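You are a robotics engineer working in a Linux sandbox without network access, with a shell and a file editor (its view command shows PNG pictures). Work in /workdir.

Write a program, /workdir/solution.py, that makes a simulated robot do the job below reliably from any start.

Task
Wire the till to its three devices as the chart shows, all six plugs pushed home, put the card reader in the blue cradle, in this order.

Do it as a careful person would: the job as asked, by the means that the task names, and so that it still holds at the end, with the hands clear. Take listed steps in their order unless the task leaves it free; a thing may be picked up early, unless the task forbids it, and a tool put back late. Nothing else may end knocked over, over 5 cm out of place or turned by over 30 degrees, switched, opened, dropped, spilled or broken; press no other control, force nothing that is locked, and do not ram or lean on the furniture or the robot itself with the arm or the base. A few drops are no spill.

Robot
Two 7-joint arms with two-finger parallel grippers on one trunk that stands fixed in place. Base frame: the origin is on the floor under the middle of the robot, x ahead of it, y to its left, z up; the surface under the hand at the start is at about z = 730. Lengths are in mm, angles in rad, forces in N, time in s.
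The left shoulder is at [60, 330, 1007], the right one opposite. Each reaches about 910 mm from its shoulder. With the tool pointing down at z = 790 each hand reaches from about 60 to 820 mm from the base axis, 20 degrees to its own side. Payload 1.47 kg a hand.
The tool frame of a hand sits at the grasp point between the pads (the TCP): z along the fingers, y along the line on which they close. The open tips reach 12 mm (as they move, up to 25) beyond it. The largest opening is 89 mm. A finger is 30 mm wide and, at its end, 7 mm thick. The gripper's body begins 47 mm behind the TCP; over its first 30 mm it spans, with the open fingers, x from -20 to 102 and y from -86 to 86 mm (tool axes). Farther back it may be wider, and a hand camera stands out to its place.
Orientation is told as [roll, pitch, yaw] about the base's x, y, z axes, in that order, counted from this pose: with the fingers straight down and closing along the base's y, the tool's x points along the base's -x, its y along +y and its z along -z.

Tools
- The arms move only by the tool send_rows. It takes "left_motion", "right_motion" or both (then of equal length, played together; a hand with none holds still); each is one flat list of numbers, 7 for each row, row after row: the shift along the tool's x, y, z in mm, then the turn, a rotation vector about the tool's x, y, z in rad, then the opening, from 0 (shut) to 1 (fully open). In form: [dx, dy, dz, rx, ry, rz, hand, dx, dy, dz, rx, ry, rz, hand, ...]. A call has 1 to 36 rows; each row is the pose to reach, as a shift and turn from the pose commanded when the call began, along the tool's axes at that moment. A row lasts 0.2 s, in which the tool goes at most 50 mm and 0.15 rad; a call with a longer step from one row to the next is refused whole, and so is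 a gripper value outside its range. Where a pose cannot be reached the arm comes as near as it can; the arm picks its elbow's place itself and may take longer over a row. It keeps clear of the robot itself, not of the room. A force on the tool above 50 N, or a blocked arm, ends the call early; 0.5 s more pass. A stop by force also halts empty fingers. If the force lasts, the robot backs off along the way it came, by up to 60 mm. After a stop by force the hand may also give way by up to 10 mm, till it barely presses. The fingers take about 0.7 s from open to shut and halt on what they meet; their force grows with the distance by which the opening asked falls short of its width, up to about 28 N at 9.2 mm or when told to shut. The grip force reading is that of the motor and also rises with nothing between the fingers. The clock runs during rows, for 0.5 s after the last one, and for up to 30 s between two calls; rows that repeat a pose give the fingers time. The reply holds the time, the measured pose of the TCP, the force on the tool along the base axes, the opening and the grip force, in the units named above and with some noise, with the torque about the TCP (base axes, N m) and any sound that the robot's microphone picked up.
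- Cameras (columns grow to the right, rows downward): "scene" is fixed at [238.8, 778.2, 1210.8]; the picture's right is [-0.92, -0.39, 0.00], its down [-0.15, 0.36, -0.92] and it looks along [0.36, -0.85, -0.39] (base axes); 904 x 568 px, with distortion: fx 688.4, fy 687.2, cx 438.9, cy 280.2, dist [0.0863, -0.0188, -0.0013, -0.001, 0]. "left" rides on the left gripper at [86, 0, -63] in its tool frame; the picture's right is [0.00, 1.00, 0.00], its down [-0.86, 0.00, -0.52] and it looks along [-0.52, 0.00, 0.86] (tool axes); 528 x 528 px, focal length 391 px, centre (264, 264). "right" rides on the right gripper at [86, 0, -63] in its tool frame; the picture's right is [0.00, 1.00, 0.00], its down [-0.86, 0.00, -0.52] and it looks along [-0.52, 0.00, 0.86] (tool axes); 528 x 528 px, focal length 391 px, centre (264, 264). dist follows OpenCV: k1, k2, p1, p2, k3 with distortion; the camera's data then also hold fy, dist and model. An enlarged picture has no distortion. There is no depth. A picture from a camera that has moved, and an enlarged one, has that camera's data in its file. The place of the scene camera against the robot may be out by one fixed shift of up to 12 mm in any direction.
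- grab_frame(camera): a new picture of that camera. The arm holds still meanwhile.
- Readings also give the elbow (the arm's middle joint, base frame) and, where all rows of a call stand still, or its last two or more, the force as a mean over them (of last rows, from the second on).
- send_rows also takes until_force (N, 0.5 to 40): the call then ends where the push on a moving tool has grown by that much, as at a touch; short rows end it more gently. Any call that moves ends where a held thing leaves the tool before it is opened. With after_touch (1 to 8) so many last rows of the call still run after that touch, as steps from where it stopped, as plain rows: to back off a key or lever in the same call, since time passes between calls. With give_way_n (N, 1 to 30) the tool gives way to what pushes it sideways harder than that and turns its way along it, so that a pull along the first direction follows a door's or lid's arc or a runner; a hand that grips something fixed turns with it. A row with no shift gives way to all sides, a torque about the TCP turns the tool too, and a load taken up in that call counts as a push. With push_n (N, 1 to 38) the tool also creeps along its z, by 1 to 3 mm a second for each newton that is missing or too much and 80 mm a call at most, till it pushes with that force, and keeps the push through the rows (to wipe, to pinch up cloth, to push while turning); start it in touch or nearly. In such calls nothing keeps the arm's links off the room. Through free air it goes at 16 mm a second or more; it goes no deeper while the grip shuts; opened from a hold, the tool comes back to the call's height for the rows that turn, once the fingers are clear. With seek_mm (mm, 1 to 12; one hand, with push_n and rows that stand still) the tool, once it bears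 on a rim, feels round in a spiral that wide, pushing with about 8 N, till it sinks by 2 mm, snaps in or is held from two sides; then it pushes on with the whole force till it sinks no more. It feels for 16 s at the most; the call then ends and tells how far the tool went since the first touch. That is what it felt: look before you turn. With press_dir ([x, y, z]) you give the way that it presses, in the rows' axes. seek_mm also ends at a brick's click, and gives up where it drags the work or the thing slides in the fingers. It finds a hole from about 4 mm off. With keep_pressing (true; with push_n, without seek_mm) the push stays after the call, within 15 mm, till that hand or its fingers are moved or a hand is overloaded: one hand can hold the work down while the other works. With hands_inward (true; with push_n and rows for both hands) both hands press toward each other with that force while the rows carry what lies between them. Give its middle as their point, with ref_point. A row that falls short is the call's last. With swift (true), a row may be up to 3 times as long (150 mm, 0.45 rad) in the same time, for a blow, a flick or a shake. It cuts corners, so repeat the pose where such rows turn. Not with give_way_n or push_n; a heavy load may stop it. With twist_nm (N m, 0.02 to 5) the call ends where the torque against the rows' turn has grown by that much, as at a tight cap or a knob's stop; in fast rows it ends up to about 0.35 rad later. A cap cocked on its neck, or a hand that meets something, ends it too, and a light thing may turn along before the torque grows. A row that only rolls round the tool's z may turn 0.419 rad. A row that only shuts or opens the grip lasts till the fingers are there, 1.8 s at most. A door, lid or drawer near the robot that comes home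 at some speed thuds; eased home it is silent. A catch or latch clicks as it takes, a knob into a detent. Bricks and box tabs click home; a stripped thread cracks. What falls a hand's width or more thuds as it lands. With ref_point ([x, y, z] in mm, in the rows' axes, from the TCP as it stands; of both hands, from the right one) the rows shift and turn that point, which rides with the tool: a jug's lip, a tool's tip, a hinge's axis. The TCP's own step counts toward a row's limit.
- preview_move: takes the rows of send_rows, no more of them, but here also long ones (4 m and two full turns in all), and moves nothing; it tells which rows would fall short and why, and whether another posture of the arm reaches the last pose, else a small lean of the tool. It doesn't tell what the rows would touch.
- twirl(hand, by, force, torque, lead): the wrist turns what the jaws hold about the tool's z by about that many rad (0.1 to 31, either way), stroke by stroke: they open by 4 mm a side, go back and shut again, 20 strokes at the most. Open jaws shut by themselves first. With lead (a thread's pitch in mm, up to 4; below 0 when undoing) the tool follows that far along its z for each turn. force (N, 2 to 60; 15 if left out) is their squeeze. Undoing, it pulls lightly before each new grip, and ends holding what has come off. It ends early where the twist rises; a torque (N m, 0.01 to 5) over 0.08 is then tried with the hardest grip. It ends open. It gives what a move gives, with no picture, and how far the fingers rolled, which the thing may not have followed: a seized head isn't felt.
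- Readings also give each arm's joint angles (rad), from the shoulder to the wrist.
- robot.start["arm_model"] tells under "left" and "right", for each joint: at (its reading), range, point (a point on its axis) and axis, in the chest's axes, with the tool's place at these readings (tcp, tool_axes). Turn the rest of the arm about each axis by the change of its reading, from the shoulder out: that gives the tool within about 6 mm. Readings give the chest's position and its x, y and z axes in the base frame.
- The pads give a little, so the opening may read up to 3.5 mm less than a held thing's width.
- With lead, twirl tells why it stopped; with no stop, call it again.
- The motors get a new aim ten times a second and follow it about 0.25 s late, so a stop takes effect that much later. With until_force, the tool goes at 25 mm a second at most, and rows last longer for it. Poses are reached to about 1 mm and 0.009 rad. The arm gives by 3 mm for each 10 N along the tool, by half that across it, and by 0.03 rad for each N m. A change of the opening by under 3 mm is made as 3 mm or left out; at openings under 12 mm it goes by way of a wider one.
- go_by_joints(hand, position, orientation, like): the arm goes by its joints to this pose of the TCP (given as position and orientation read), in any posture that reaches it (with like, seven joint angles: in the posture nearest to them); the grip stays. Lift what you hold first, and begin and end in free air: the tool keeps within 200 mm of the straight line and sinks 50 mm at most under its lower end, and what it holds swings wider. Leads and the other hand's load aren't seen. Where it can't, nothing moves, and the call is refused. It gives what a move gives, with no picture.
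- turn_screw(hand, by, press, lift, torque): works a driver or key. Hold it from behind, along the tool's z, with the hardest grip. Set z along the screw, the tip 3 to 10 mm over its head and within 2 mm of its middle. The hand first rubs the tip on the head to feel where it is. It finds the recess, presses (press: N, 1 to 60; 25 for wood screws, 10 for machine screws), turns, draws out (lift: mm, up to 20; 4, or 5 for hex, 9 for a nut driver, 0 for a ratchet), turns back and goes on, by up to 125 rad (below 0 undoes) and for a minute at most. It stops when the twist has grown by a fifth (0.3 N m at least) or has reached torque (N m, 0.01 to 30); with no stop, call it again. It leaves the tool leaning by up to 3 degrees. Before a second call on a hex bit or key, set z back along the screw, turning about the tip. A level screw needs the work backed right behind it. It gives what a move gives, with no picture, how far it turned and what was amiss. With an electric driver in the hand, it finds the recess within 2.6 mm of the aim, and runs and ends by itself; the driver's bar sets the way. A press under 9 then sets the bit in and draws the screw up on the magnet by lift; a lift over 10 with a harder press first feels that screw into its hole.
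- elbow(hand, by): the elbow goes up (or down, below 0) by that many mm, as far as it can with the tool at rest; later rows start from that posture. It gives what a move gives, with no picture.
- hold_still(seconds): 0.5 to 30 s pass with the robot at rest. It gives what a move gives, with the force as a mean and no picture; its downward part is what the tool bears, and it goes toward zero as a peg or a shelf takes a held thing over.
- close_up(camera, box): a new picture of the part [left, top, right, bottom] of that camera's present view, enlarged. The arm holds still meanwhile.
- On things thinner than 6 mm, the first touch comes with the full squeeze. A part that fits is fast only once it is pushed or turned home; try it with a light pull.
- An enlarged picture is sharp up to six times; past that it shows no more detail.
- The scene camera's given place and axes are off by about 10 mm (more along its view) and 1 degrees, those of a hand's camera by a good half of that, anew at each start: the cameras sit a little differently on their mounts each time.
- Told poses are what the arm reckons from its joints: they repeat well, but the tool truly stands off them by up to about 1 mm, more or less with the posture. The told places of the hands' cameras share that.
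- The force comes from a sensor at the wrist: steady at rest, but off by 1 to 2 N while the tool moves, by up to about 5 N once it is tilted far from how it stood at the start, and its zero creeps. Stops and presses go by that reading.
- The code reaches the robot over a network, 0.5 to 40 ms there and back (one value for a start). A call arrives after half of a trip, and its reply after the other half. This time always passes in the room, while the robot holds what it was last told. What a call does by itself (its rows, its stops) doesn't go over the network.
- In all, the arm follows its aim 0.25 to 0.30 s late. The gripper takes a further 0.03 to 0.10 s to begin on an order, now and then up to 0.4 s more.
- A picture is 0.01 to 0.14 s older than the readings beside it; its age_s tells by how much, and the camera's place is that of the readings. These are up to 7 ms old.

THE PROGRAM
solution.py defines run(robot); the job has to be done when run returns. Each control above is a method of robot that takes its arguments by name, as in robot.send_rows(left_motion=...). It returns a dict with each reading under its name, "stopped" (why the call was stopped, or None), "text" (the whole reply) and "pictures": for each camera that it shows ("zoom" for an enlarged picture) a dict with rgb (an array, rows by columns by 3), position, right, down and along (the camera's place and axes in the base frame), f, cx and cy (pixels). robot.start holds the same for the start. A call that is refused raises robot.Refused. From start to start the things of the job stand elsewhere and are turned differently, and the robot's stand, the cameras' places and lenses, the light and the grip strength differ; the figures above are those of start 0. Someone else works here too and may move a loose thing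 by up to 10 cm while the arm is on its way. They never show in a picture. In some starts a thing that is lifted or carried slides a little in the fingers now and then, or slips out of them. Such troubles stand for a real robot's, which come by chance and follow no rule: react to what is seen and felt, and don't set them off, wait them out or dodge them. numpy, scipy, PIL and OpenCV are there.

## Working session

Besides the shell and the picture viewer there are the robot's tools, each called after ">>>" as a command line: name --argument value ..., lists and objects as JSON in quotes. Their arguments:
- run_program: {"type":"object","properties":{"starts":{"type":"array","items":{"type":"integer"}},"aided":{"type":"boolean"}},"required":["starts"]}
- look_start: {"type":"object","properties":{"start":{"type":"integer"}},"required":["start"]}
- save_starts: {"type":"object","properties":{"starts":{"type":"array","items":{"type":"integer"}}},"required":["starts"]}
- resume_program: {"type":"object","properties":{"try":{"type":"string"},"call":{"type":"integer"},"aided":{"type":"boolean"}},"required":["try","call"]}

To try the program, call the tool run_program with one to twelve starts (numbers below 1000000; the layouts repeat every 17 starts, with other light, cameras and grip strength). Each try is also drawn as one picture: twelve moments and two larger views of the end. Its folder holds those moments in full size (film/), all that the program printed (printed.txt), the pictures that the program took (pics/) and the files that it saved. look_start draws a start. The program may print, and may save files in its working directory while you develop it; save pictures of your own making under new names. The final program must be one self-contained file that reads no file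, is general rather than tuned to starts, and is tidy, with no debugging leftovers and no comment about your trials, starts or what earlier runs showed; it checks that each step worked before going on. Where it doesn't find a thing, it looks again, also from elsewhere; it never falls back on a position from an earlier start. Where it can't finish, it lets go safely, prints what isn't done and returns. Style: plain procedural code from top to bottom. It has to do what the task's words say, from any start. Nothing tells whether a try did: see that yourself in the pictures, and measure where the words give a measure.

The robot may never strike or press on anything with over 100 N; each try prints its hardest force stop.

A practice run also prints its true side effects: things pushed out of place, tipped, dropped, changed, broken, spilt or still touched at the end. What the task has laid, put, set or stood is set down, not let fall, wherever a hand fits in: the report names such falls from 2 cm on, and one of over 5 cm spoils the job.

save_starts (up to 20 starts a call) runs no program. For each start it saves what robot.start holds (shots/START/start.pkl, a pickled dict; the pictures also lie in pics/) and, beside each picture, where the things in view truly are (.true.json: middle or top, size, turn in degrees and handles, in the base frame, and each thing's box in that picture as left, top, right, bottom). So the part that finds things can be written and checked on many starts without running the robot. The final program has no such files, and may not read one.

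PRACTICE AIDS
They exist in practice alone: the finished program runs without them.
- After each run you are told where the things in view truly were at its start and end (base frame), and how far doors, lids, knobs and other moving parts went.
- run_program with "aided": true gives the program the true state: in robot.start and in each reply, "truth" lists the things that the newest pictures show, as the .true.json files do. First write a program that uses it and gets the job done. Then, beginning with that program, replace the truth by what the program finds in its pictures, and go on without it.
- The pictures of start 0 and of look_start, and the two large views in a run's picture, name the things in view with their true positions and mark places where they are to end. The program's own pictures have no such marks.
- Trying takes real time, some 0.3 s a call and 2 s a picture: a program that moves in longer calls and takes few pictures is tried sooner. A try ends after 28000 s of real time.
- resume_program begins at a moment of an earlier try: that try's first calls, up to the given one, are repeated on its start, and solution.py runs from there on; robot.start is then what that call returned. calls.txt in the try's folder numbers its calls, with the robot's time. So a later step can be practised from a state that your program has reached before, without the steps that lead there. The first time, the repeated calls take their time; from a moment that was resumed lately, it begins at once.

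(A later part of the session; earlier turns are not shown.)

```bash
        for gap in (16.0, 8.0, 3.0):
            move(hand, holding(grip, shifted(home, -(tip + gap) * X)), step=4.0, until_force=CARRY_FORCE)
        print('  before push', (held_pose(grip)[0] - home[0] + tip * X).round(2))  #D
        snapped = push(hand, 24.0, seek_mm=seek)
        short = (home[0] - held_pose(grip)[0])[0]
        print('  after push', snapped, (held_pose(grip)[0] - home[0]).round(2))  #D
        if not snapped and short < tip - 4:
            snapped = push(hand, 34.0)
            short = (home[0] - held_pose(grip)[0])[0]
            print('  after push 2', snapped, (held_pose(grip)[0] - home[0]).round(2))  #D
        if snapped or short < 1:
            return True
        if not (move(hand, shifted(tool_pose(hand), -(tip + 8) * X), step=3.0, until_force=25.0) and still_held(grip)):
            return False
    return False


def looks_seated(view, socket):
    """Whether the picture shows a plug in the socket, close against the device."""
    home = seated_pose(socket)
    pose, seen = fit_plug(view, socket[0], home, np.array([3.0, 1.0, 0.7, 0.03, 0.03, 0.03]))
    print('  seated?', socket, (pose[0] - home[0]).round(2), cv2.Rodrigues(pose[1])[0].ravel().round(3), seen)  #D
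    return seen > 0.4 and np.linalg.norm(pose[0] - home[0]) < 3


def insert_plug(plan):
    plug, socket = plan["thing"], plan["thing"]["socket"]
    grip = take_plug(plug, plan["grip"])
    if grip is None:
        return False
    hand = grip["hand"]
    before = shifted(seated_pose(socket), -60 * X)
    if carry(grip, way_to(grip, before, 48.0, 75.0)) and push_home(grip, socket):
        let_go(hand, grip["width"] + 16)
        if looks_seated(look(hand, seated_pose(socket)[0], 80.0), socket):
            state["seated"].add(socket)
            return True
        return False
    if still_held(grip) and held_pose(grip)[0][0] > state["origin"][0] - 100:
        carry(grip, [shifted(held_pose(grip), (state["origin"][0] - 110 - held_pose(grip)[0][0]) * X)])
    set_down(hand, grip["opening"])
    return False


def shift_plug(plan):
    grip = take_plug(plan["thing"], plan["grip"])
    if grip is None:
        return False
    arrived = carry(grip, way_to(grip, plan["spot"], 42.0, 75.0))
    set_down(grip["hand"], grip["opening"])
    return arrived


def pull_plug(plan):
    grip, colour, pose = plan["grip"], plan["thing"]["colour"], plan["cable"]
    view = hover(grip)
    if view is None:
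        return False
    points = patch(pose, (-12, 12), (-9, 9), 1.0)
    cable = points[sample(tint(view, colour)[1].astype(np.float32), pixels(view, points[None]))[0] > 0.5]
    grip = reaimed(grip, (cable.mean(axis=0), pose[1])) if len(cable) > 40 else None
    if grip is None:
        return False
    hand, drawn = grip["hand"], False
    if reach_down(grip, 1.0):
        state["load"] = grip
        if 0.5 < set_fingers(hand, 0.0) < 6:
            start = shifted(tool_pose(hand), 4 * Z)
            drawn = move(hand, start) and move(hand, shifted(start, plan["draw"]), step=5.0, until_force=CARRY_FORCE)
    let_go(hand, grip["opening"])
    return drawn


def take_reader(reader, grip):
    """Pick the reader up by its sides; gives the grip as it turned out, or None."""
    view = hover(grip)
    if view is None:
        return None
    pose, match = fit_reader(view, reader["pose"], np.array([4, 4, 2, 0.04, 0.03, 0.1]))
    check_truth('card reader', pose, match)  #D
    grip = reaimed(grip, pose) if match > 0.3 else None
    if grip is None:
        return None
    hand = grip["hand"]
    move(hand, backed(grip["tool"], HOVER - 25), opening=grip["opening"], rest=2)
    move(hand, backed(grip["tool"], 35), step=20.0)
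    if move(hand, grip["tool"], step=5.0, until_force=4.0):
        state["load"] = grip
        set_fingers(hand, 0.0)
        if still_held(grip):
            grip["hold"] = compose(inverse(tool_pose(hand)), pose)
            return grip
    let_go(hand, grip["opening"])
    return None


def see_reader_in_hand(grip):
    pose, match = fit_reader(look(grip["hand"]), held_pose(grip), np.array([6, 1, 3, 0.02, 0.1, 0.02]))
    print('  reader in hand', (pose[0] - held_pose(grip)[0]).round(1), cv2.Rodrigues(held_pose(grip)[1].T @ pose[1])[0].ravel().round(3), round(match, 2))  #D
    if match > 0.3:
        grip["hold"] = compose(inverse(tool_pose(grip["hand"])), pose)
    return match > 0.3


def shift_reader(plan):
    grip = take_reader(plan["thing"], plan["grip"])
    if grip is None:
        return False
    state["reader_moves"] += 1
    arrived = carry(grip, way_to(grip, plan["spot"], READER_SIZE[2] / 2 + 20, 75.0))
    arrived = arrived and carry(grip, [shifted(plan["spot"], 20 * Z)])
    set_down(grip["hand"], grip["opening"])
    return arrived


def lies_in_cradle(hand):
    """Whether the reader is seen lying flat on the floor of the cradle's pocket."""
    floor = state["sockets"]["red", "cradle"] + POCKET
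    travel(hand, looking_at(floor + 28 * Z, 250, 0.8, 0.0))
    pose = find_reader(look(hand), floor[:2] - 90, floor[:2] + 90, floor[2] - state["table"])
    if pose is None:
        return False
    offset = pose[0] - floor - READER_SIZE[2] / 2 * Z
    print('  in cradle?', offset.round(1), pose[1][:, 2].round(3))  #D
    return bool(np.all(np.abs(offset) < [10, 7, 4]) and pose[1][2, 2] > np.cos(0.07))


def cradle_reader(plan):
    grip = take_reader(plan["thing"], plan["grip"])
    if grip is None:
        return False
    hand, pocket = grip["hand"], pocket_pose(grip)
    over = shifted(pocket, 27 * Z)
    before = shifted(over, -165 * X)
    if carry(grip, way_to(grip, before, READER_SIZE[2] / 2 + 37, 77.0)) and see_reader_in_hand(grip) and carry(grip, [before, over]):
        for _ in range(3):
            if not (see_reader_in_hand(grip) and carry(grip, [shifted(pocket, 23 * Z)])):
                break
            lower(hand, 27.0)
            print('  lowered', (held_pose(grip)[0] - pocket[0]).round(1))  #D
            if held_pose(grip)[0][2] < pocket[0][2] + 4.5:
                let_go(hand, READER_SIZE[1] + 14)
                return lies_in_cradle(hand)
            carry(grip, [over])
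    if still_held(grip) and held_pose(grip)[0][0] > before[0][0] + 5:
        carry(grip, [shifted(held_pose(grip), 5 * Z), shifted(before, np.array([-60, 0, 5]))])
    set_down(hand, grip["opening"])
    return False


# ---------------------------------------------------------------- the job

def perform(plan):
    print('DO', plan['do'].__name__, plan['thing'].get('colour', ''), plan['thing'].get('socket', ''), plan['grip']['hand'], np.round(plan['grip']['style'], 2), plan['thing']['pose'][0].round(), plan['spot'][0].round() if 'spot' in plan else '', 'call', state['calls'])  #D
    done = plan["do"](plan)
    print('RESULT', done)  #D
    if not done:
        state["setbacks"].append((plan["thing"]["pose"][0], plan["grip"]["hand"]))
        state["setbacks"] += [(plan["cable"][0], plan["grip"]["hand"])] if "cable" in plan else []
    return done


def check_wiring():
    """Look at every seated plug again, and forget those that are not in place."""
    for socket in sorted(state["seated"], key=lambda socket: SIDE[state["busy"]] * -SOCKET_ROW[socket]):
        home = seated_pose(socket)[0]
        hand = "left" if home[1] > 0 else "right"
        travel(hand, looking_at(home, 270, 0.9, 0.0))
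        if not looks_seated(look(hand, home, 80.0), socket):
            state["seated"].discard(socket)


def wire_till():
    idle = 0
    for _ in range(40):
        if len(state["seated"]) < len(SOCKET_ROW):
            plan = plan_wiring(survey())
            idle = 0 if plan else idle + 1
            if idle == 2:
                return False
            if plan:
                perform(plan)
        else:
            check_wiring()
            if len(state["seated"]) == len(SOCKET_ROW):
                return True
    return False


def stow_reader():
    for _ in range(8):
        scene = survey()
        plan = scene["reader"] and (plan_cradle(scene) or plan_reader_aside(scene, lengthwise=True))
        if plan and perform(plan) and plan["do"] is cradle_reader:
            return True
    return False


def run(robot):
    state.clear()
    state.update(robot=robot, reply=robot.start, opening=dict.fromkeys(SIDE, FULL_OPENING), table=730.0, busy="left",
                 camera_fix={}, lens={}, wood={}, seated=set(), setbacks=[], reader_moves=0, load=None)
    start_debug()  #D
    wired = stowed = False
    try:
        wired = find_devices() and wire_till()
        stowed = wired and stow_reader()
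    except robot.Refused as refusal:
        print("The robot refused a move:", refusal)
        if state["load"]:
            set_down(state["load"]["hand"], state["load"]["opening"])
    for hand in SIDE:
        rest(hand)
    for colour, device in SOCKET_ROW:
        if (colour, device) not in state["seated"]:
            print(f"Not done: the {colour} plug is not in the {device}.")
    print("The till is wired and the card reader lies in its cradle." if stowed else "Not done: the card reader is not in its cradle.")
E
python - <<'E'
s=open('/workdir/src/a_head.py').read()
s=s.replace('MOST_STRAIN = 1.0','MOST_STRAIN = 1.0\nHOVER = 90.0\nCARRY_FORCE = 8.0\nMAP_STEP = 2.0')
open('/workdir/src/a_head.py','w').write(s)
s=open('/workdir/src/b_arms.py').read()
s=s.replace('''    rest("left" if hand == "right" else "right")
''','''    """Bring an empty hand to a pose, fingers wide open, with the other hand out of its way."""
    rest("left" if hand == "right" else "right")
    state["busy"], state["opening"][hand] = hand, FULL_OPENING
''')
open('/workdir/src/b_arms.py','w').write(s)
E
cat >> src/y_debug.py <<'E'
import builtins  #D
def print(*a):  #D
    line = ' '.join(str(b) for b in a)  #D
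    if 'logfile' in state: state['logfile'].write(line + '\n'); state['logfile'].flush()  #D
    if 'logfile' not in state or line.startswith(('Not done', 'The ')): builtins.print(line)  #D
def start_debug():  #D
    state['logfile'] = open('log.txt', 'w'); state['n'] = 0; state['truth'] = []; state['t0'] = time.time(); robot = state['robot']  #D
    for name in ('grab_frame', 'close_up'):  #D
        def wrapped(f=getattr(robot, name), **k):  #D
            r = f(**k); state['calls'] = state.get('calls', 0) + 1; state['truth'] = r.get('truth', []); return r  #D
        setattr(robot, name, wrapped)  #D
def keep(name, image, data):  #D
    state['n'] = state.get('n', 0) + 1; name = f"d{state['n']:02d}_{name}"; print('  saved', name, 'real', round(time.time() - state.get('t0', 0)))  #D
    cv2.imwrite(name + '.jpg', np.clip(image, 0, 255).astype('u1')[:, :, ::-1])  #D
    slim = lambda v: {k: (x.astype('u1') if k == 'rgb' else x) for k, x in v.items() if k not in ('balanced', 'grey')}  #D
    data = dict(data, views=[slim(v) for v in data['views']], state={k: v for k, v in state.items() if k not in ('robot', 'logfile', 'lens', 'reply', 'load')}, reply={k: v for k, v in state['reply'].items() if k != 'pictures'})  #D
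    pickle.dump(data, open(name + '.pkl', 'wb'))  #D
def check_truth(name, pose, score):  #D
    T = [t for t in state.get('truth', []) if t['name'] == name]  #D
    cen = pose[0] + (pose[1][:, 0] * (LEADS[name.split()[0]]['tip'] - 10) / 2 if 'plug' in name else 0)  #D
    if T: t = min(T, key=lambda t: np.linalg.norm(cen - t['centre'])); print('  truth', name, (cen - t['centre']).round(1), round((np.degrees(heading(pose[1][:, 0])) - t['yaw'] + 90) % 360 - 180, 1), t['centre'], t['tilt'], round(score, 2))  #D
def show_scene(scene, views):  #D
    low, high = state['origin'][:2] + FREE_STRETCH + [[-30, 0], [0, 0]]; grid = table_grid(low, high, 1.0, 4.0)  #D
    nearest = np.argmin([np.abs(grid[..., 1] - v['told'][0][1]) + 1e4 * ~in_picture(v, pixels(v, grid)) for v in views], axis=0)  #D
    im = np.ascontiguousarray(sum(sample(v['rgb'], pixels(v, grid)) * (nearest == i)[..., None] for i, v in enumerate(views)).astype('u1'))  #D
    for t in scene['plugs'] + ([scene['reader']] if scene['reader'] else []):  #D
        (p, R), h = t['box']; q = p + np.array([[1, 1, 0], [1.3, 0, 0], [1, -1, 0], [-1, -1, 0], [-1, 1, 0]]) * (h + 3) @ R.T  #D
        cv2.polylines(im, [(q[:, :2] - low)[:, ::-1].round().astype('i4')], True, (255, 0, 255) if t.get('buried') else (0, 255, 0))  #D
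    print('SCENE', len(views), [(p['colour'][0], *(p['pose'][0] - state['origin']).round().astype(int).tolist(), round(np.degrees(heading(p['pose'][1][:, 0]))), round(float(p['score']), 2), 'B' * bool(p['buried'])) for p in scene['plugs']])  #D
    keep('scene', im[::-1, ::-1], dict(views=views))  #D
def show_in_hand(view, grip, colour, place):  #D
    im = view['rgb'].astype('u1').copy(); pose = held_pose(grip); v, u = np.mgrid[0:528:2, 0:528:2]  #D
    near = np.hypot(u - pixels(view, pose[0])[0], v - pixels(view, pose[0])[1]) < 190; sp = np.c_[u[near], v[near]][::3]  #D
    gap = passing(colour, pose, camera_pose(view)[0], rays(view, sp))[0]; im[tuple(sp[np.abs(gap) < .12].T[::-1])] = (0, 255, 0)  #D
    if place is not None:  #D
        h = np.array(LEADS[colour]['hole']) / 2; cv2.polylines(im, [pixels(view, place + np.array([[0, a * h[0], b * h[1]] for a, b in ((1, 1), (1, -1), (-1, -1), (-1, 1))])).round().astype('i4')], True, (0, 255, 255))  #D
    print('  cam in tool', compose(inverse(tool_pose(grip['hand'])), view['told'])[0].round(2), (cv2.Rodrigues(CAMERA_AXES.T @ tool_pose(grip['hand'])[1].T @ view['told'][1])[0].ravel() * 1000).round(1))  #D
    check_truth(colour + ' plug', pose, 0); keep('hand', im[::-1, ::-1], dict(views=[view], grip=grip, colour=colour))  #D
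E
cat > build.sh <<'E'
#!/bin/bash
cd /workdir
if [ "$1" = final ]; then cat src/[a-h]_*.py | grep -v '#D$' > solution.py; else cat src/[a-y]_*.py > solution.py; fi
python -c "import ast;ast.parse(open('solution.py').read())" && wc -l solution.py
E
chmod +x build.sh; ./build.sh; python -m pyflakes solution.py 2>&1 | head
```

```text
1486 solution.py
python3.13: No module named pyflakes
```

```bash
cd /workdir && wc -l src/* solution.py && grep -c '^def run' solution.py && cat build.sh && cat src/a_head.py src/b_arms.py
```

```text
   106 src/a_head.py
   137 src/b_arms.py
    99 src/c_camera.py
   123 src/d_sockets.py
   193 src/e_things.py
   107 src/f_scene.py
   303 src/g_plan.py
   374 src/h_do.py
    44 src/y_debug.py
  1486 solution.py
  2972 total
1
#!/bin/bash
cd /workdir
if [ "$1" = final ]; then cat src/[a-h]_*.py | grep -v '#D$' > solution.py; else cat src/[a-y]_*.py > solution.py; fi
python -c "import ast;ast.parse(open('solution.py').read())" && wc -l solution.py
"""Wire the till to its printer, cradle and scanner, then lay the card reader in the cradle.

Lengths are in mm, angles in rad, forces in N. A pose is a pair (position, axes), with the
axes as the columns of a matrix. Plugs and the reader have x along their length and z up.
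"""
import itertools

import cv2
import numpy as np
from scipy import ndimage, special
from scipy.optimize import least_squares
from scipy.spatial.transform import Rotation

# The leads as the chart shows them: the device each one serves, its plugs and its sockets.
LEADS = {
    "blue": {"device": "printer", "width": 19.0, "tip": 9.0, "cable": 330.0, "hole": (13.1, 5.6), "corner": 0.1},
    "red": {"device": "cradle", "width": 15.0, "tip": 10.0, "cable": 330.0, "hole": (6.5, 6.5), "corner": 3.25},
    "yellow": {"device": "scanner", "width": 19.0, "tip": 13.0, "cable": 400.0, "hole": (13.1, 9.0), "corner": 0.1},
}
PLUG_LENGTH, PLUG_HEIGHT, PLUG_ROUNDING, SLEEVE_LENGTH = 30.0, 15.0, 2.8, 10.0
# The devices stand in a row with their sockets toward the robot: mm to the left of the till's middle socket.
SOCKET_ROW = {("blue", "printer"): 290.0, ("blue", "till"): 75.0, ("red", "till"): 0.0,
              ("yellow", "till"): -75.0, ("red", "cradle"): -215.0, ("yellow", "scanner"): -345.0}
SOCKET_HEIGHT, SOCKET_RIM = 24.0, 0.75
READER_SIZE = np.array([118.0, 56.0, 28.0])
# The room the devices take, from the table under the till's middle socket: depth, left, height (from, to).
DEVICE_BOXES = [
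    (0, 200, -112, 112, 0, 49), (33, 200, -108, 108, 0, 133),                                   # till
    (0, 150, 235, 345, 0, 49), (28, 150, 237, 343, 0, 130),                                     # printer
    (0, 22, -258, -172, 0, 50), (0, 165, -257, -173, 0, 38), (154, 165, -257, -173, 0, 43),     # cradle
    (0, 92, -384, -306, 0, 47), (31, 97, -379, -311, 0, 141),                                   # scanner
]
# The goods at both ends of the free stretch of counter, and the chart behind it.
BORDER_BOXES = [(-200, 60, -800, -543, 0, 45), (-150, 0, -800, -576, 0, 115),
                (-270, 200, 590, 800, 0, 70), (190, 330, -230, 260, 0, 270)]
FREE_STRETCH = np.array([[-262.0, -545.0], [130.0, 590.0]])
POCKET = np.array([88.0, 0.0, 6.0])  # the floor of the cradle's pocket, from its socket

X, Y, Z = np.eye(3)
TOOL_DOWN = np.diag([-1.0, 1.0, -1.0])
SIDE = {"left": 1, "right": -1}
FULL_OPENING = 89.0
TRAVEL_HEIGHT = 225.0
MOST_STRAIN = 1.0
HOVER = 90.0
CARRY_FORCE = 8.0
MAP_STEP = 2.0
CAMERA_PLACE = np.array([86.2, 0.0, -63.3])
CAMERA_AXES = np.array([[0, 1, 0], [-0.8556, 0, -0.5177], [-0.5177, 0, 0.8556]]).T
# Straight pieces of one open finger's outline in the tool frame; the other is its mirror image.
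FINGER_EDGES = np.array([
    [[9.0, 44.4, 10.85], [-10.0, 44.4, 10.85]],
    [[-14.32, 44.4, 6.0], [-14.32, 44.4, -14.0]],
    [[15.4, 51.6, 10.0], [15.4, 51.6, 0.0]],
    [[15.4, 47.0, 11.0], [15.4, 49.5, 11.0]],
])

state = {}


# ---------------------------------------------------------------- geometry

def turned(yaw, pitch=0.0, roll=0.0):
    return Rotation.from_euler("xyz", [roll, pitch, yaw]).as_matrix()


def tool_axes(yaw, lean=0.0):
    """Fingers down, closing across the heading `yaw`, their tips leaning ahead by `lean`."""
    return turned(yaw, -lean) @ TOOL_DOWN


def heading(direction):
    return float(np.arctan2(direction[1], direction[0]))


def unit(vectors):
    return vectors / (np.linalg.norm(vectors, axis=-1, keepdims=True) + 1e-9)


def compose(outer, inner):
    return outer[0] + outer[1] @ inner[0], outer[1] @ inner[1]


def inverse(pose):
    return -pose[1].T @ pose[0], pose[1].T


def shifted(pose, shift):
    return pose[0] + shift, pose[1]


def nudged(pose, step):
    """The pose after a shift and a turn along its own axes."""
    return compose(pose, (step[:3], cv2.Rodrigues(step[3:6])[0]))


def angle_between(axes, other):
    return float(np.linalg.norm(cv2.Rodrigues(axes.T @ other)[0]))


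def box_distance(points, half, rounding=0.0):
    """Signed distance of points from a rounded box about the origin."""
    outside = np.abs(points) - half + rounding
    return np.linalg.norm(np.maximum(outside, 0), axis=-1) + np.minimum(outside.max(axis=-1), 0) - rounding


# ---------------------------------------------------------------- arms

def act(control, **arguments):
    state["reply"] = getattr(state["robot"], control)(**arguments)
    trace(control, arguments)  #D
    return state["reply"]


def tool_pose(hand):
    roll, pitch, yaw = state["reply"][hand + "_orientation"]
    return np.array(state["reply"][hand + "_position"], float), turned(yaw, pitch, roll) @ TOOL_DOWN


def grip_width(hand):
    return state["reply"][hand + "_gripper_width"]


def joint_angles(hand):
    return np.array(state["reply"][hand + "_joint angles"], float)


def arm_chain(hand, joints):
    """The tool's pose, and each joint's place and axis, at these joint angles."""
    start = state["robot"].start
    model = start["arm_model"][hand]
    place, axes = np.array(start["chest position"], float), np.array(start["chest axes"], float).T
    points, directions = [], []
    for point, axis, angle in zip(np.array(model["point"]), np.array(model["axis"]), joints - model["at"]):
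        points.append(place + axes @ point)
        directions.append(axes @ axis)
        axes = axes @ cv2.Rodrigues(axis * angle)[0]
        place = points[-1] - axes @ point
    return (place + axes @ model["tcp"], axes @ np.array(model["tool_axes"]).T), np.array(points), np.array(directions)


def solve_arm(hand, pose, wrist):
    """Joint angles for a tool pose with the last joint near `wrist`, and how strained that posture is."""
    model = state["robot"].start["arm_model"][hand]
    low, high = np.array(model["range"]).T
    azimuth = heading(pose[0] - model["point"][0])
    roll = np.pi + SIDE[hand] * (heading(np.cross(pose[1][:, 1], Z)) - azimuth)
    roll += 2 * np.pi * np.round((wrist - roll) / (2 * np.pi))
    joints = np.clip([-SIDE[hand] * azimuth, 0.4, 0.0, 1.8, 0.0, 1.3, roll], low, high)
    for _ in range(40):
        reached, points, directions = arm_chain(hand, joints)
        error = np.r_[pose[0] - reached[0], 300 * cv2.Rodrigues(pose[1] @ reached[1].T)[0].ravel()]
        slope = np.r_[np.cross(directions, reached[0] - points).T, 300 * directions.T]
        cramp = joints - np.clip(joints, low + 0.4, high - 0.4)
        strain = np.r_[0.5 * joints[2], 3 * cramp]
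        easing = np.r_[0.5 * np.eye(7)[[2]], 3 * np.diag(cramp != 0), 0.5 * np.eye(7)]
        step = np.linalg.lstsq(np.r_[slope / 10, easing], np.r_[error / 10, -strain, np.zeros(7)], rcond=None)[0]
        joints = np.clip(joints + step / max(1.0, np.abs(step).max() / 0.4), low, high)
        if np.abs(step).max() < 0.004:
            break
    return joints, np.linalg.norm(strain) if np.linalg.norm(error) < 2 else np.inf


def path_strain(hand, poses, wrist):
    """The posture at the first pose and the worst strain along the poses."""
    first, worst = None, 0.0
    for pose in poses:
        joints, strain = solve_arm(hand, pose, wrist)
        first, worst, wrist = joints if first is None else first, max(worst, strain), joints[6]
        if worst > MOST_STRAIN:
            return first, np.inf
    return first, worst


def row_to(hand, pose):
    shift, axes = compose(inverse(tool_pose(hand)), pose)
    return np.r_[shift, cv2.Rodrigues(axes)[0].ravel()]


def move(hand, pose, opening=None, step=45.0, rest=0, **options):
    """A straight move of the tool, with the fingers going to `opening`; tells whether it got there."""
    if opening is not None:
        state["opening"][hand] = opening
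    whole = row_to(hand, pose)
    count = int(np.clip(np.ceil(max(np.linalg.norm(whole[:3]) / step, np.linalg.norm(whole[3:]) / 0.12)), 1, 36 - rest))
    shares = [(row + 1) / count for row in range(count)] + [1.0] * rest
    rows = [float(value) for share in shares for value in (*(whole * share), state["opening"][hand] / FULL_OPENING)]
    reply = act("send_rows", **{hand + "_motion": rows}, **options)
    place, axes = tool_pose(hand)
    return not reply["stopped"] and np.linalg.norm(place - pose[0]) < 4 and angle_between(axes, pose[1]) < 0.04


def set_fingers(hand, opening):
    state["opening"][hand] = opening
    act("send_rows", **{hand + "_motion": [0.0] * 6 + [opening / FULL_OPENING]})
    return grip_width(hand)


def overhead(pose):
    """The pose raised, and drawn back, to where the hand is over everything on the counter."""
    rise = max(state["table"] + TRAVEL_HEIGHT - pose[0][2], 0.0)
    return shifted(pose, np.array([-0.5 * rise, 0.0, rise]))


def swing(hand, pose, wrist=None):
    """Bring an empty hand to a pose from above, by its joints."""
    if tool_pose(hand)[0][2] < state["table"] + TRAVEL_HEIGHT - 10:
        move(hand, overhead(tool_pose(hand)))
    above, now = overhead(pose), joint_angles(hand)[6]
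    postures = [solve_arm(hand, above, side) for side in ((-2.5, 2.5) if wrist is None else (wrist,))]
    joints = min(postures, key=lambda posture: posture[1] + 0.1 * abs(posture[0][6] - now))[0]
    orientation = Rotation.from_matrix(above[1] @ TOOL_DOWN).as_euler("xyz")
    for detour in (False, True):
        try:
            if detour:
                move(hand, (resting_place(hand), tool_pose(hand)[1]))
            act("go_by_joints", hand=hand, position=above[0].tolist(), orientation=orientation.tolist(), like=joints.tolist())
            break
        except state["robot"].Refused as refusal:
            print('refused', hand, above[0].round(), refusal)  #D
            if detour:
                return False
    return move(hand, pose)


def resting_place(hand):
    return np.array([320.0, SIDE[hand] * 520.0, 1060.0])


def rest(hand):
    """Take a hand out of the way, without unwinding its wrist."""
    if np.linalg.norm(tool_pose(hand)[0] - resting_place(hand)) > 20:
        wrist = np.sign(joint_angles(hand)[6])
        swing(hand, (resting_place(hand), tool_axes(SIDE[hand] * (0.63 - 0.4 * wrist))), 2.5 * wrist)


def travel(hand, pose, wrist=None):
    """Bring an empty hand to a pose, fingers wide open, with the other hand out of its way."""
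    rest("left" if hand == "right" else "right")
    state["busy"], state["opening"][hand] = hand, FULL_OPENING
    return swing(hand, pose, wrist)
```

```bash
cd /workdir && cat src/c_camera.py src/d_sockets.py
```

```text
# ---------------------------------------------------------------- cameras

def mounted(pose, fix):
    """A camera's told pose with its mounting error (mm, mrad) taken out."""
    return nudged(pose, np.r_[fix[:3], fix[3:6] / 1000])


def as_view(hand, picture):
    left, _, right = np.linalg.svd(np.array([picture["right"], picture["down"], picture["along"]]).T)
    rgb = picture["rgb"].astype(np.float32)
    return {"hand": hand, "rgb": rgb, "grey": rgb.mean(axis=2), "f": picture["f"],
            "centre": np.array([picture["cx"], picture["cy"]]) - 0.5,
            "told": (np.array(picture["position"], float), left @ right)}


def look(hand, spot=None, size=None):
    """A picture from a hand at rest; with `spot`, an enlarged one of `size` mm round that point."""
    act("hold_still", seconds=0.5)
    if spot is None:
        return as_view(hand, state["robot"].grab_frame(camera=hand)["pictures"][hand])
    lens = state["lens"][hand]
    pose = mounted(compose(tool_pose(hand), (CAMERA_PLACE, CAMERA_AXES)), state["camera_fix"][hand])
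    limit = min(lens["rgb"].shape[:2])
    half = min(lens["f"] * size / 2 / np.linalg.norm(spot - pose[0]), limit / 2)
    middle = np.clip(pixels(lens, spot, pose), half, limit - half)
    box = np.round(np.r_[middle - half, middle + half]).clip(0, limit).tolist()
    return as_view(hand, state["robot"].close_up(camera=hand, box=box)["pictures"]["zoom"])


def looking_at(target, distance, elevation, yaw):
    """The tool pose whose camera looks down at a point."""
    axes = tool_axes(yaw, np.arctan2(CAMERA_AXES[2, 2], -CAMERA_AXES[0, 2]) - elevation)
    return target - axes @ (distance * CAMERA_AXES[:, 2] + CAMERA_PLACE), axes


def camera_pose(view):
    return mounted(view["told"], state["camera_fix"][view["hand"]])


def pixels(view, points, pose=None):
    place, axes = pose or camera_pose(view)
    local = (points - place) @ axes
    return view["centre"] + view["f"] * local[..., :2] / np.maximum(local[..., 2:], 1.0)


def rays(view, spots):
    flat = (spots - view["centre"]) / view["f"]
    return unit(np.concatenate([flat, np.ones_like(flat[..., :1])], axis=-1) @ camera_pose(view)[1].T)


def sample(image, spots):
    spots = spots.astype(np.float32)
    return cv2.remap(image, spots[..., 0], spots[..., 1], cv2.INTER_LINEAR)


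def in_picture(view, spots, margin=2):
    return np.all((spots >= margin) & (spots < np.array(view["rgb"].shape[1::-1]) - 1 - margin), axis=-1)


def finger_outline(view, fix):
    """Ends and outward normals of the fingers' edges in the picture."""
    pose = mounted((CAMERA_PLACE, CAMERA_AXES), fix)
    ends = pixels(view, np.concatenate([FINGER_EDGES, FINGER_EDGES * [1, -1, 1]]), pose)
    inner = pixels(view, np.repeat([[3.0, 46.0, 0.0], [3.0, -46.0, 0.0]], len(FINGER_EDGES), axis=0), pose)
    normals = unit(ends[:, 1] - ends[:, 0])[:, ::-1] * [1, -1]
    return ends, normals * np.sign(np.sum(normals * (ends.mean(axis=1) - inner), axis=1))[:, None]


def calibrate_camera(views):
    """Mounting error of a hand camera from where the open fingers stand in its pictures, or None."""
    brightest = np.sort([view["grey"] for view in views], axis=0)[-2:].mean(axis=0)
    brightest = cv2.GaussianBlur(brightest, (0, 0), 0.7)
    fix = np.zeros(7)
    for reach in (40, 30, 20, 10, 6, 5):
        ends, normals = finger_outline(views[0], fix)
        steps = np.arange(-reach, reach, 0.25)
        found = []
        for edge, ((start, end), normal) in enumerate(zip(ends, normals)):
            lines = np.linspace(start, end, int(np.linalg.norm(end - start) / 2) + 2)[:, None] + steps[:, None] * normal
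            profiles = sample(brightest, np.clip(lines, 0, len(brightest) - 1))
            slopes = ndimage.gaussian_filter1d(profiles, 2.5, axis=1, order=1)
            peaks = np.argmax(slopes / (ndimage.minimum_filter1d(profiles, 17, axis=1) + 15), axis=1)
            for line, slope, peak in zip(lines, slopes, peaks):
                if slope[peak] > 0.5 and 10 < peak < len(steps) - 11 and in_picture(views[0], line[peak], 4):
                    weights = np.maximum(slope[peak - 10:peak + 11] - 0.3 * slope[peak], 0)
                    found.append([edge, *(weights @ line[peak - 10:peak + 11] / weights.sum())])
        if len(found) < 30:
            return None
        edges, spots = np.array(found)[:, 0].astype(int), np.array(found)[:, 1:]

        def misfit(trial):
            ends, normals = finger_outline(views[0], trial)
            across = np.sum((spots - ends[edges, 0]) * normals[edges], axis=1) - trial[6]
            return np.r_[across, trial / [6, 6, 6, 10, 10, 10, 0.2] * reach / 25]

        fix = least_squares(misfit, fix, loss="soft_l1", f_scale=reach / 25).x
    return fix[:6] if np.sum(np.abs(misfit(fix)) < 0.5) > 100 else None


# ---------------------------------------------------------------- sockets

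def socket_layers(colour, across, up, blur):
    """Shares of hole, rim and face at these offsets from a socket's middle."""
    lead = LEADS[colour]
    distance = box_distance(np.stack([across, up], axis=-1), np.array(lead["hole"]) / 2, lead["corner"])
    hole, within_rim = special.ndtr(-distance / blur), special.ndtr((SOCKET_RIM - distance) / blur)
    return np.stack([hole, within_rim - hole, 1 - within_rim], axis=-1)


def socket_patch(colour, step, margin):
    half = np.round((np.array(LEADS[colour]["hole"]) / 2 + margin) / step).astype(int)
    return np.meshgrid(np.arange(-half[0], half[0] + 1) * step, np.arange(-half[1], half[1] + 1) * step)


def socket_templates(colour, step, blur, margin):
    """The socket's look on a dark, a grey and a light face."""
    layers = socket_layers(colour, *socket_patch(colour, step, margin), blur)
    return [(layers @ [0, 1, face]).astype(np.float32) for face in (0.1, 0.45, 1.1)]


def likeness(image, template, grain):
    """Normalised correlation round each pixel; contrast below `grain` counts for little."""
    size = template.shape[::-1]
    kernel = template - template.mean()
    spread = cv2.blur(image * image, size) - cv2.blur(image, size) ** 2
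    product = cv2.filter2D(image, -1, kernel / np.linalg.norm(kernel))
    return product / np.sqrt(template.size * (np.maximum(spread, 0) + grain ** 2))


def face_grid(x, across, up):
    return np.stack(np.broadcast_arrays(x, across[None, :], up[:, None]), axis=-1)


def find_till(views):
    """Sweep an upright plane through the room for the till's three sockets; gives the middle one's place."""
    step = 1.25
    across, up = np.arange(-500, 760, step), np.arange(725, 785, step)
    templates = {colour: socket_templates(colour, step, 0.8, 4.0)[-1] for colour in LEADS}
    best_score, best_place = 0.0, None
    for x in np.arange(520, 840, 3.0):
        scores = {colour: np.zeros((len(up), len(across))) for colour in LEADS}
        for view in views:
            seen = np.flatnonzero(in_picture(view, pixels(view, face_grid(x, across, up[[len(up) // 2]])))[0])
            if len(seen) > 40:
                part = slice(seen[0], seen[-1])
                strip = sample(view["grey"], pixels(view, face_grid(x, across[part], up)))
                for colour in LEADS:
                    scores[colour][:, part] += np.maximum(likeness(strip, templates[colour], 5.0), 0) ** 6
        together = np.prod([np.roll(scores[colour], -round(SOCKET_ROW[colour, "till"] / step), axis=1) for colour in LEADS], axis=0)
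        row, column = np.unravel_index(together.argmax(), together.shape)
        if together[row, column] > best_score:
            best_score, best_place = together[row, column], np.array([x, across[column], up[row]])
    print('till', best_place, round(best_score ** (1 / 3), 2))  #D
    return best_place if best_score > 0.5 else None


def socket_misfit(view, colour, middle):
    """What a socket's pattern at this place leaves unexplained in a picture."""
    across, up = socket_patch(colour, 0.2, 2.0)
    spots = pixels(view, middle + across[..., None] * Y + up[..., None] * Z)
    pixel = np.linalg.norm(middle - camera_pose(view)[0]) / view["f"]
    values = ndimage.map_coordinates(view["grey"], spots.reshape(-1, 2).T[::-1], order=1, mode="nearest", output=float)
    layers = socket_layers(colour, across, up, 0.1 + 0.7 * pixel).reshape(-1, 3)
    levels = np.linalg.lstsq(layers, values, rcond=None)[0]
    return (values - layers @ levels) / (np.linalg.norm(values - values.mean()) + 100)


def find_socket(views, colour, guess, depth_spread):
    """A socket's middle, within some mm of the guess, from the pictures that show it; or None."""
    step = 0.2
    offsets = np.arange(-16, 16, step)
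    near = np.abs(offsets) < 7
    grid = face_grid(guess[0], guess[1] + offsets, guess[2] + offsets)
    shown, places = [], []
    for view in views:
        blur = 0.2 + 0.7 * np.linalg.norm(guess - camera_pose(view)[0]) / view["f"]
        face = sample(view["grey"], pixels(view, grid))
        scores = np.max([likeness(face, template, 3.0) for template in socket_templates(colour, step, blur, 2.0)], axis=0)
        scores *= near[:, None] & near & in_picture(view, pixels(view, grid), 10)
        if scores.max() > 0.7:
            shown.append(view)
            places.append(grid[np.unravel_index(scores.argmax(), scores.shape)])
    if not shown:
        return None
    start = np.median(places, axis=0)

    def misfit(shift):
        return np.r_[np.concatenate([socket_misfit(view, colour, start + shift) for view in shown]), 0.03 * shift[0] / depth_spread]

    fit = least_squares(misfit, np.zeros(3), xtol=1e-3, ftol=1e-5, max_nfev=20)
    print('socket', colour, (start + fit.x).round(2), (start + fit.x - guess).round(2), len(shown), round(float(np.sqrt(2 * fit.cost / len(shown))), 2))  #D
    return start + fit.x


def find_devices():
    """Look along the counter with both hands, set their cameras right and find the row of sockets."""
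    views = {hand: [] for hand in SIDE}
    for distance, elevation, reach in ((350, 0.68, 680), (300, 0.85, 720)):
        for hand in SIDE:
            for y, yaw in ((330, 0.15), (200, -0.3), (120, 0.2), (30, -0.35)):
                target = np.array([reach, 80 + SIDE[hand] * y, 780])
                travel(hand, looking_at(target, distance, elevation, SIDE[hand] * yaw))
                views[hand].append(look(hand))
            state["lens"][hand], state["camera_fix"][hand] = views[hand][0], calibrate_camera(views[hand])
            print('fix', hand, np.round(state["camera_fix"][hand], 2))  #D
        if any(fix is None for fix in state["camera_fix"].values()):
            continue
        every = views["left"] + views["right"]
        middle = find_till(every)
        if middle is None:
            continue
        offsets = {colour: SOCKET_ROW[colour, "till"] * Y for colour in LEADS}
        found = {colour: find_socket(every, colour, middle + offsets[colour], 5.0) for colour in LEADS}
        if all(place is not None for place in found.values()):
            middle = np.mean([found[colour] - offsets[colour] for colour in LEADS], axis=0)
            state["origin"] = middle - SOCKET_HEIGHT * Z
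            state["table"] = state["origin"][2]
            state["sockets"] = {socket: middle + offset * Y for socket, offset in SOCKET_ROW.items()}
            return True
    return False
```

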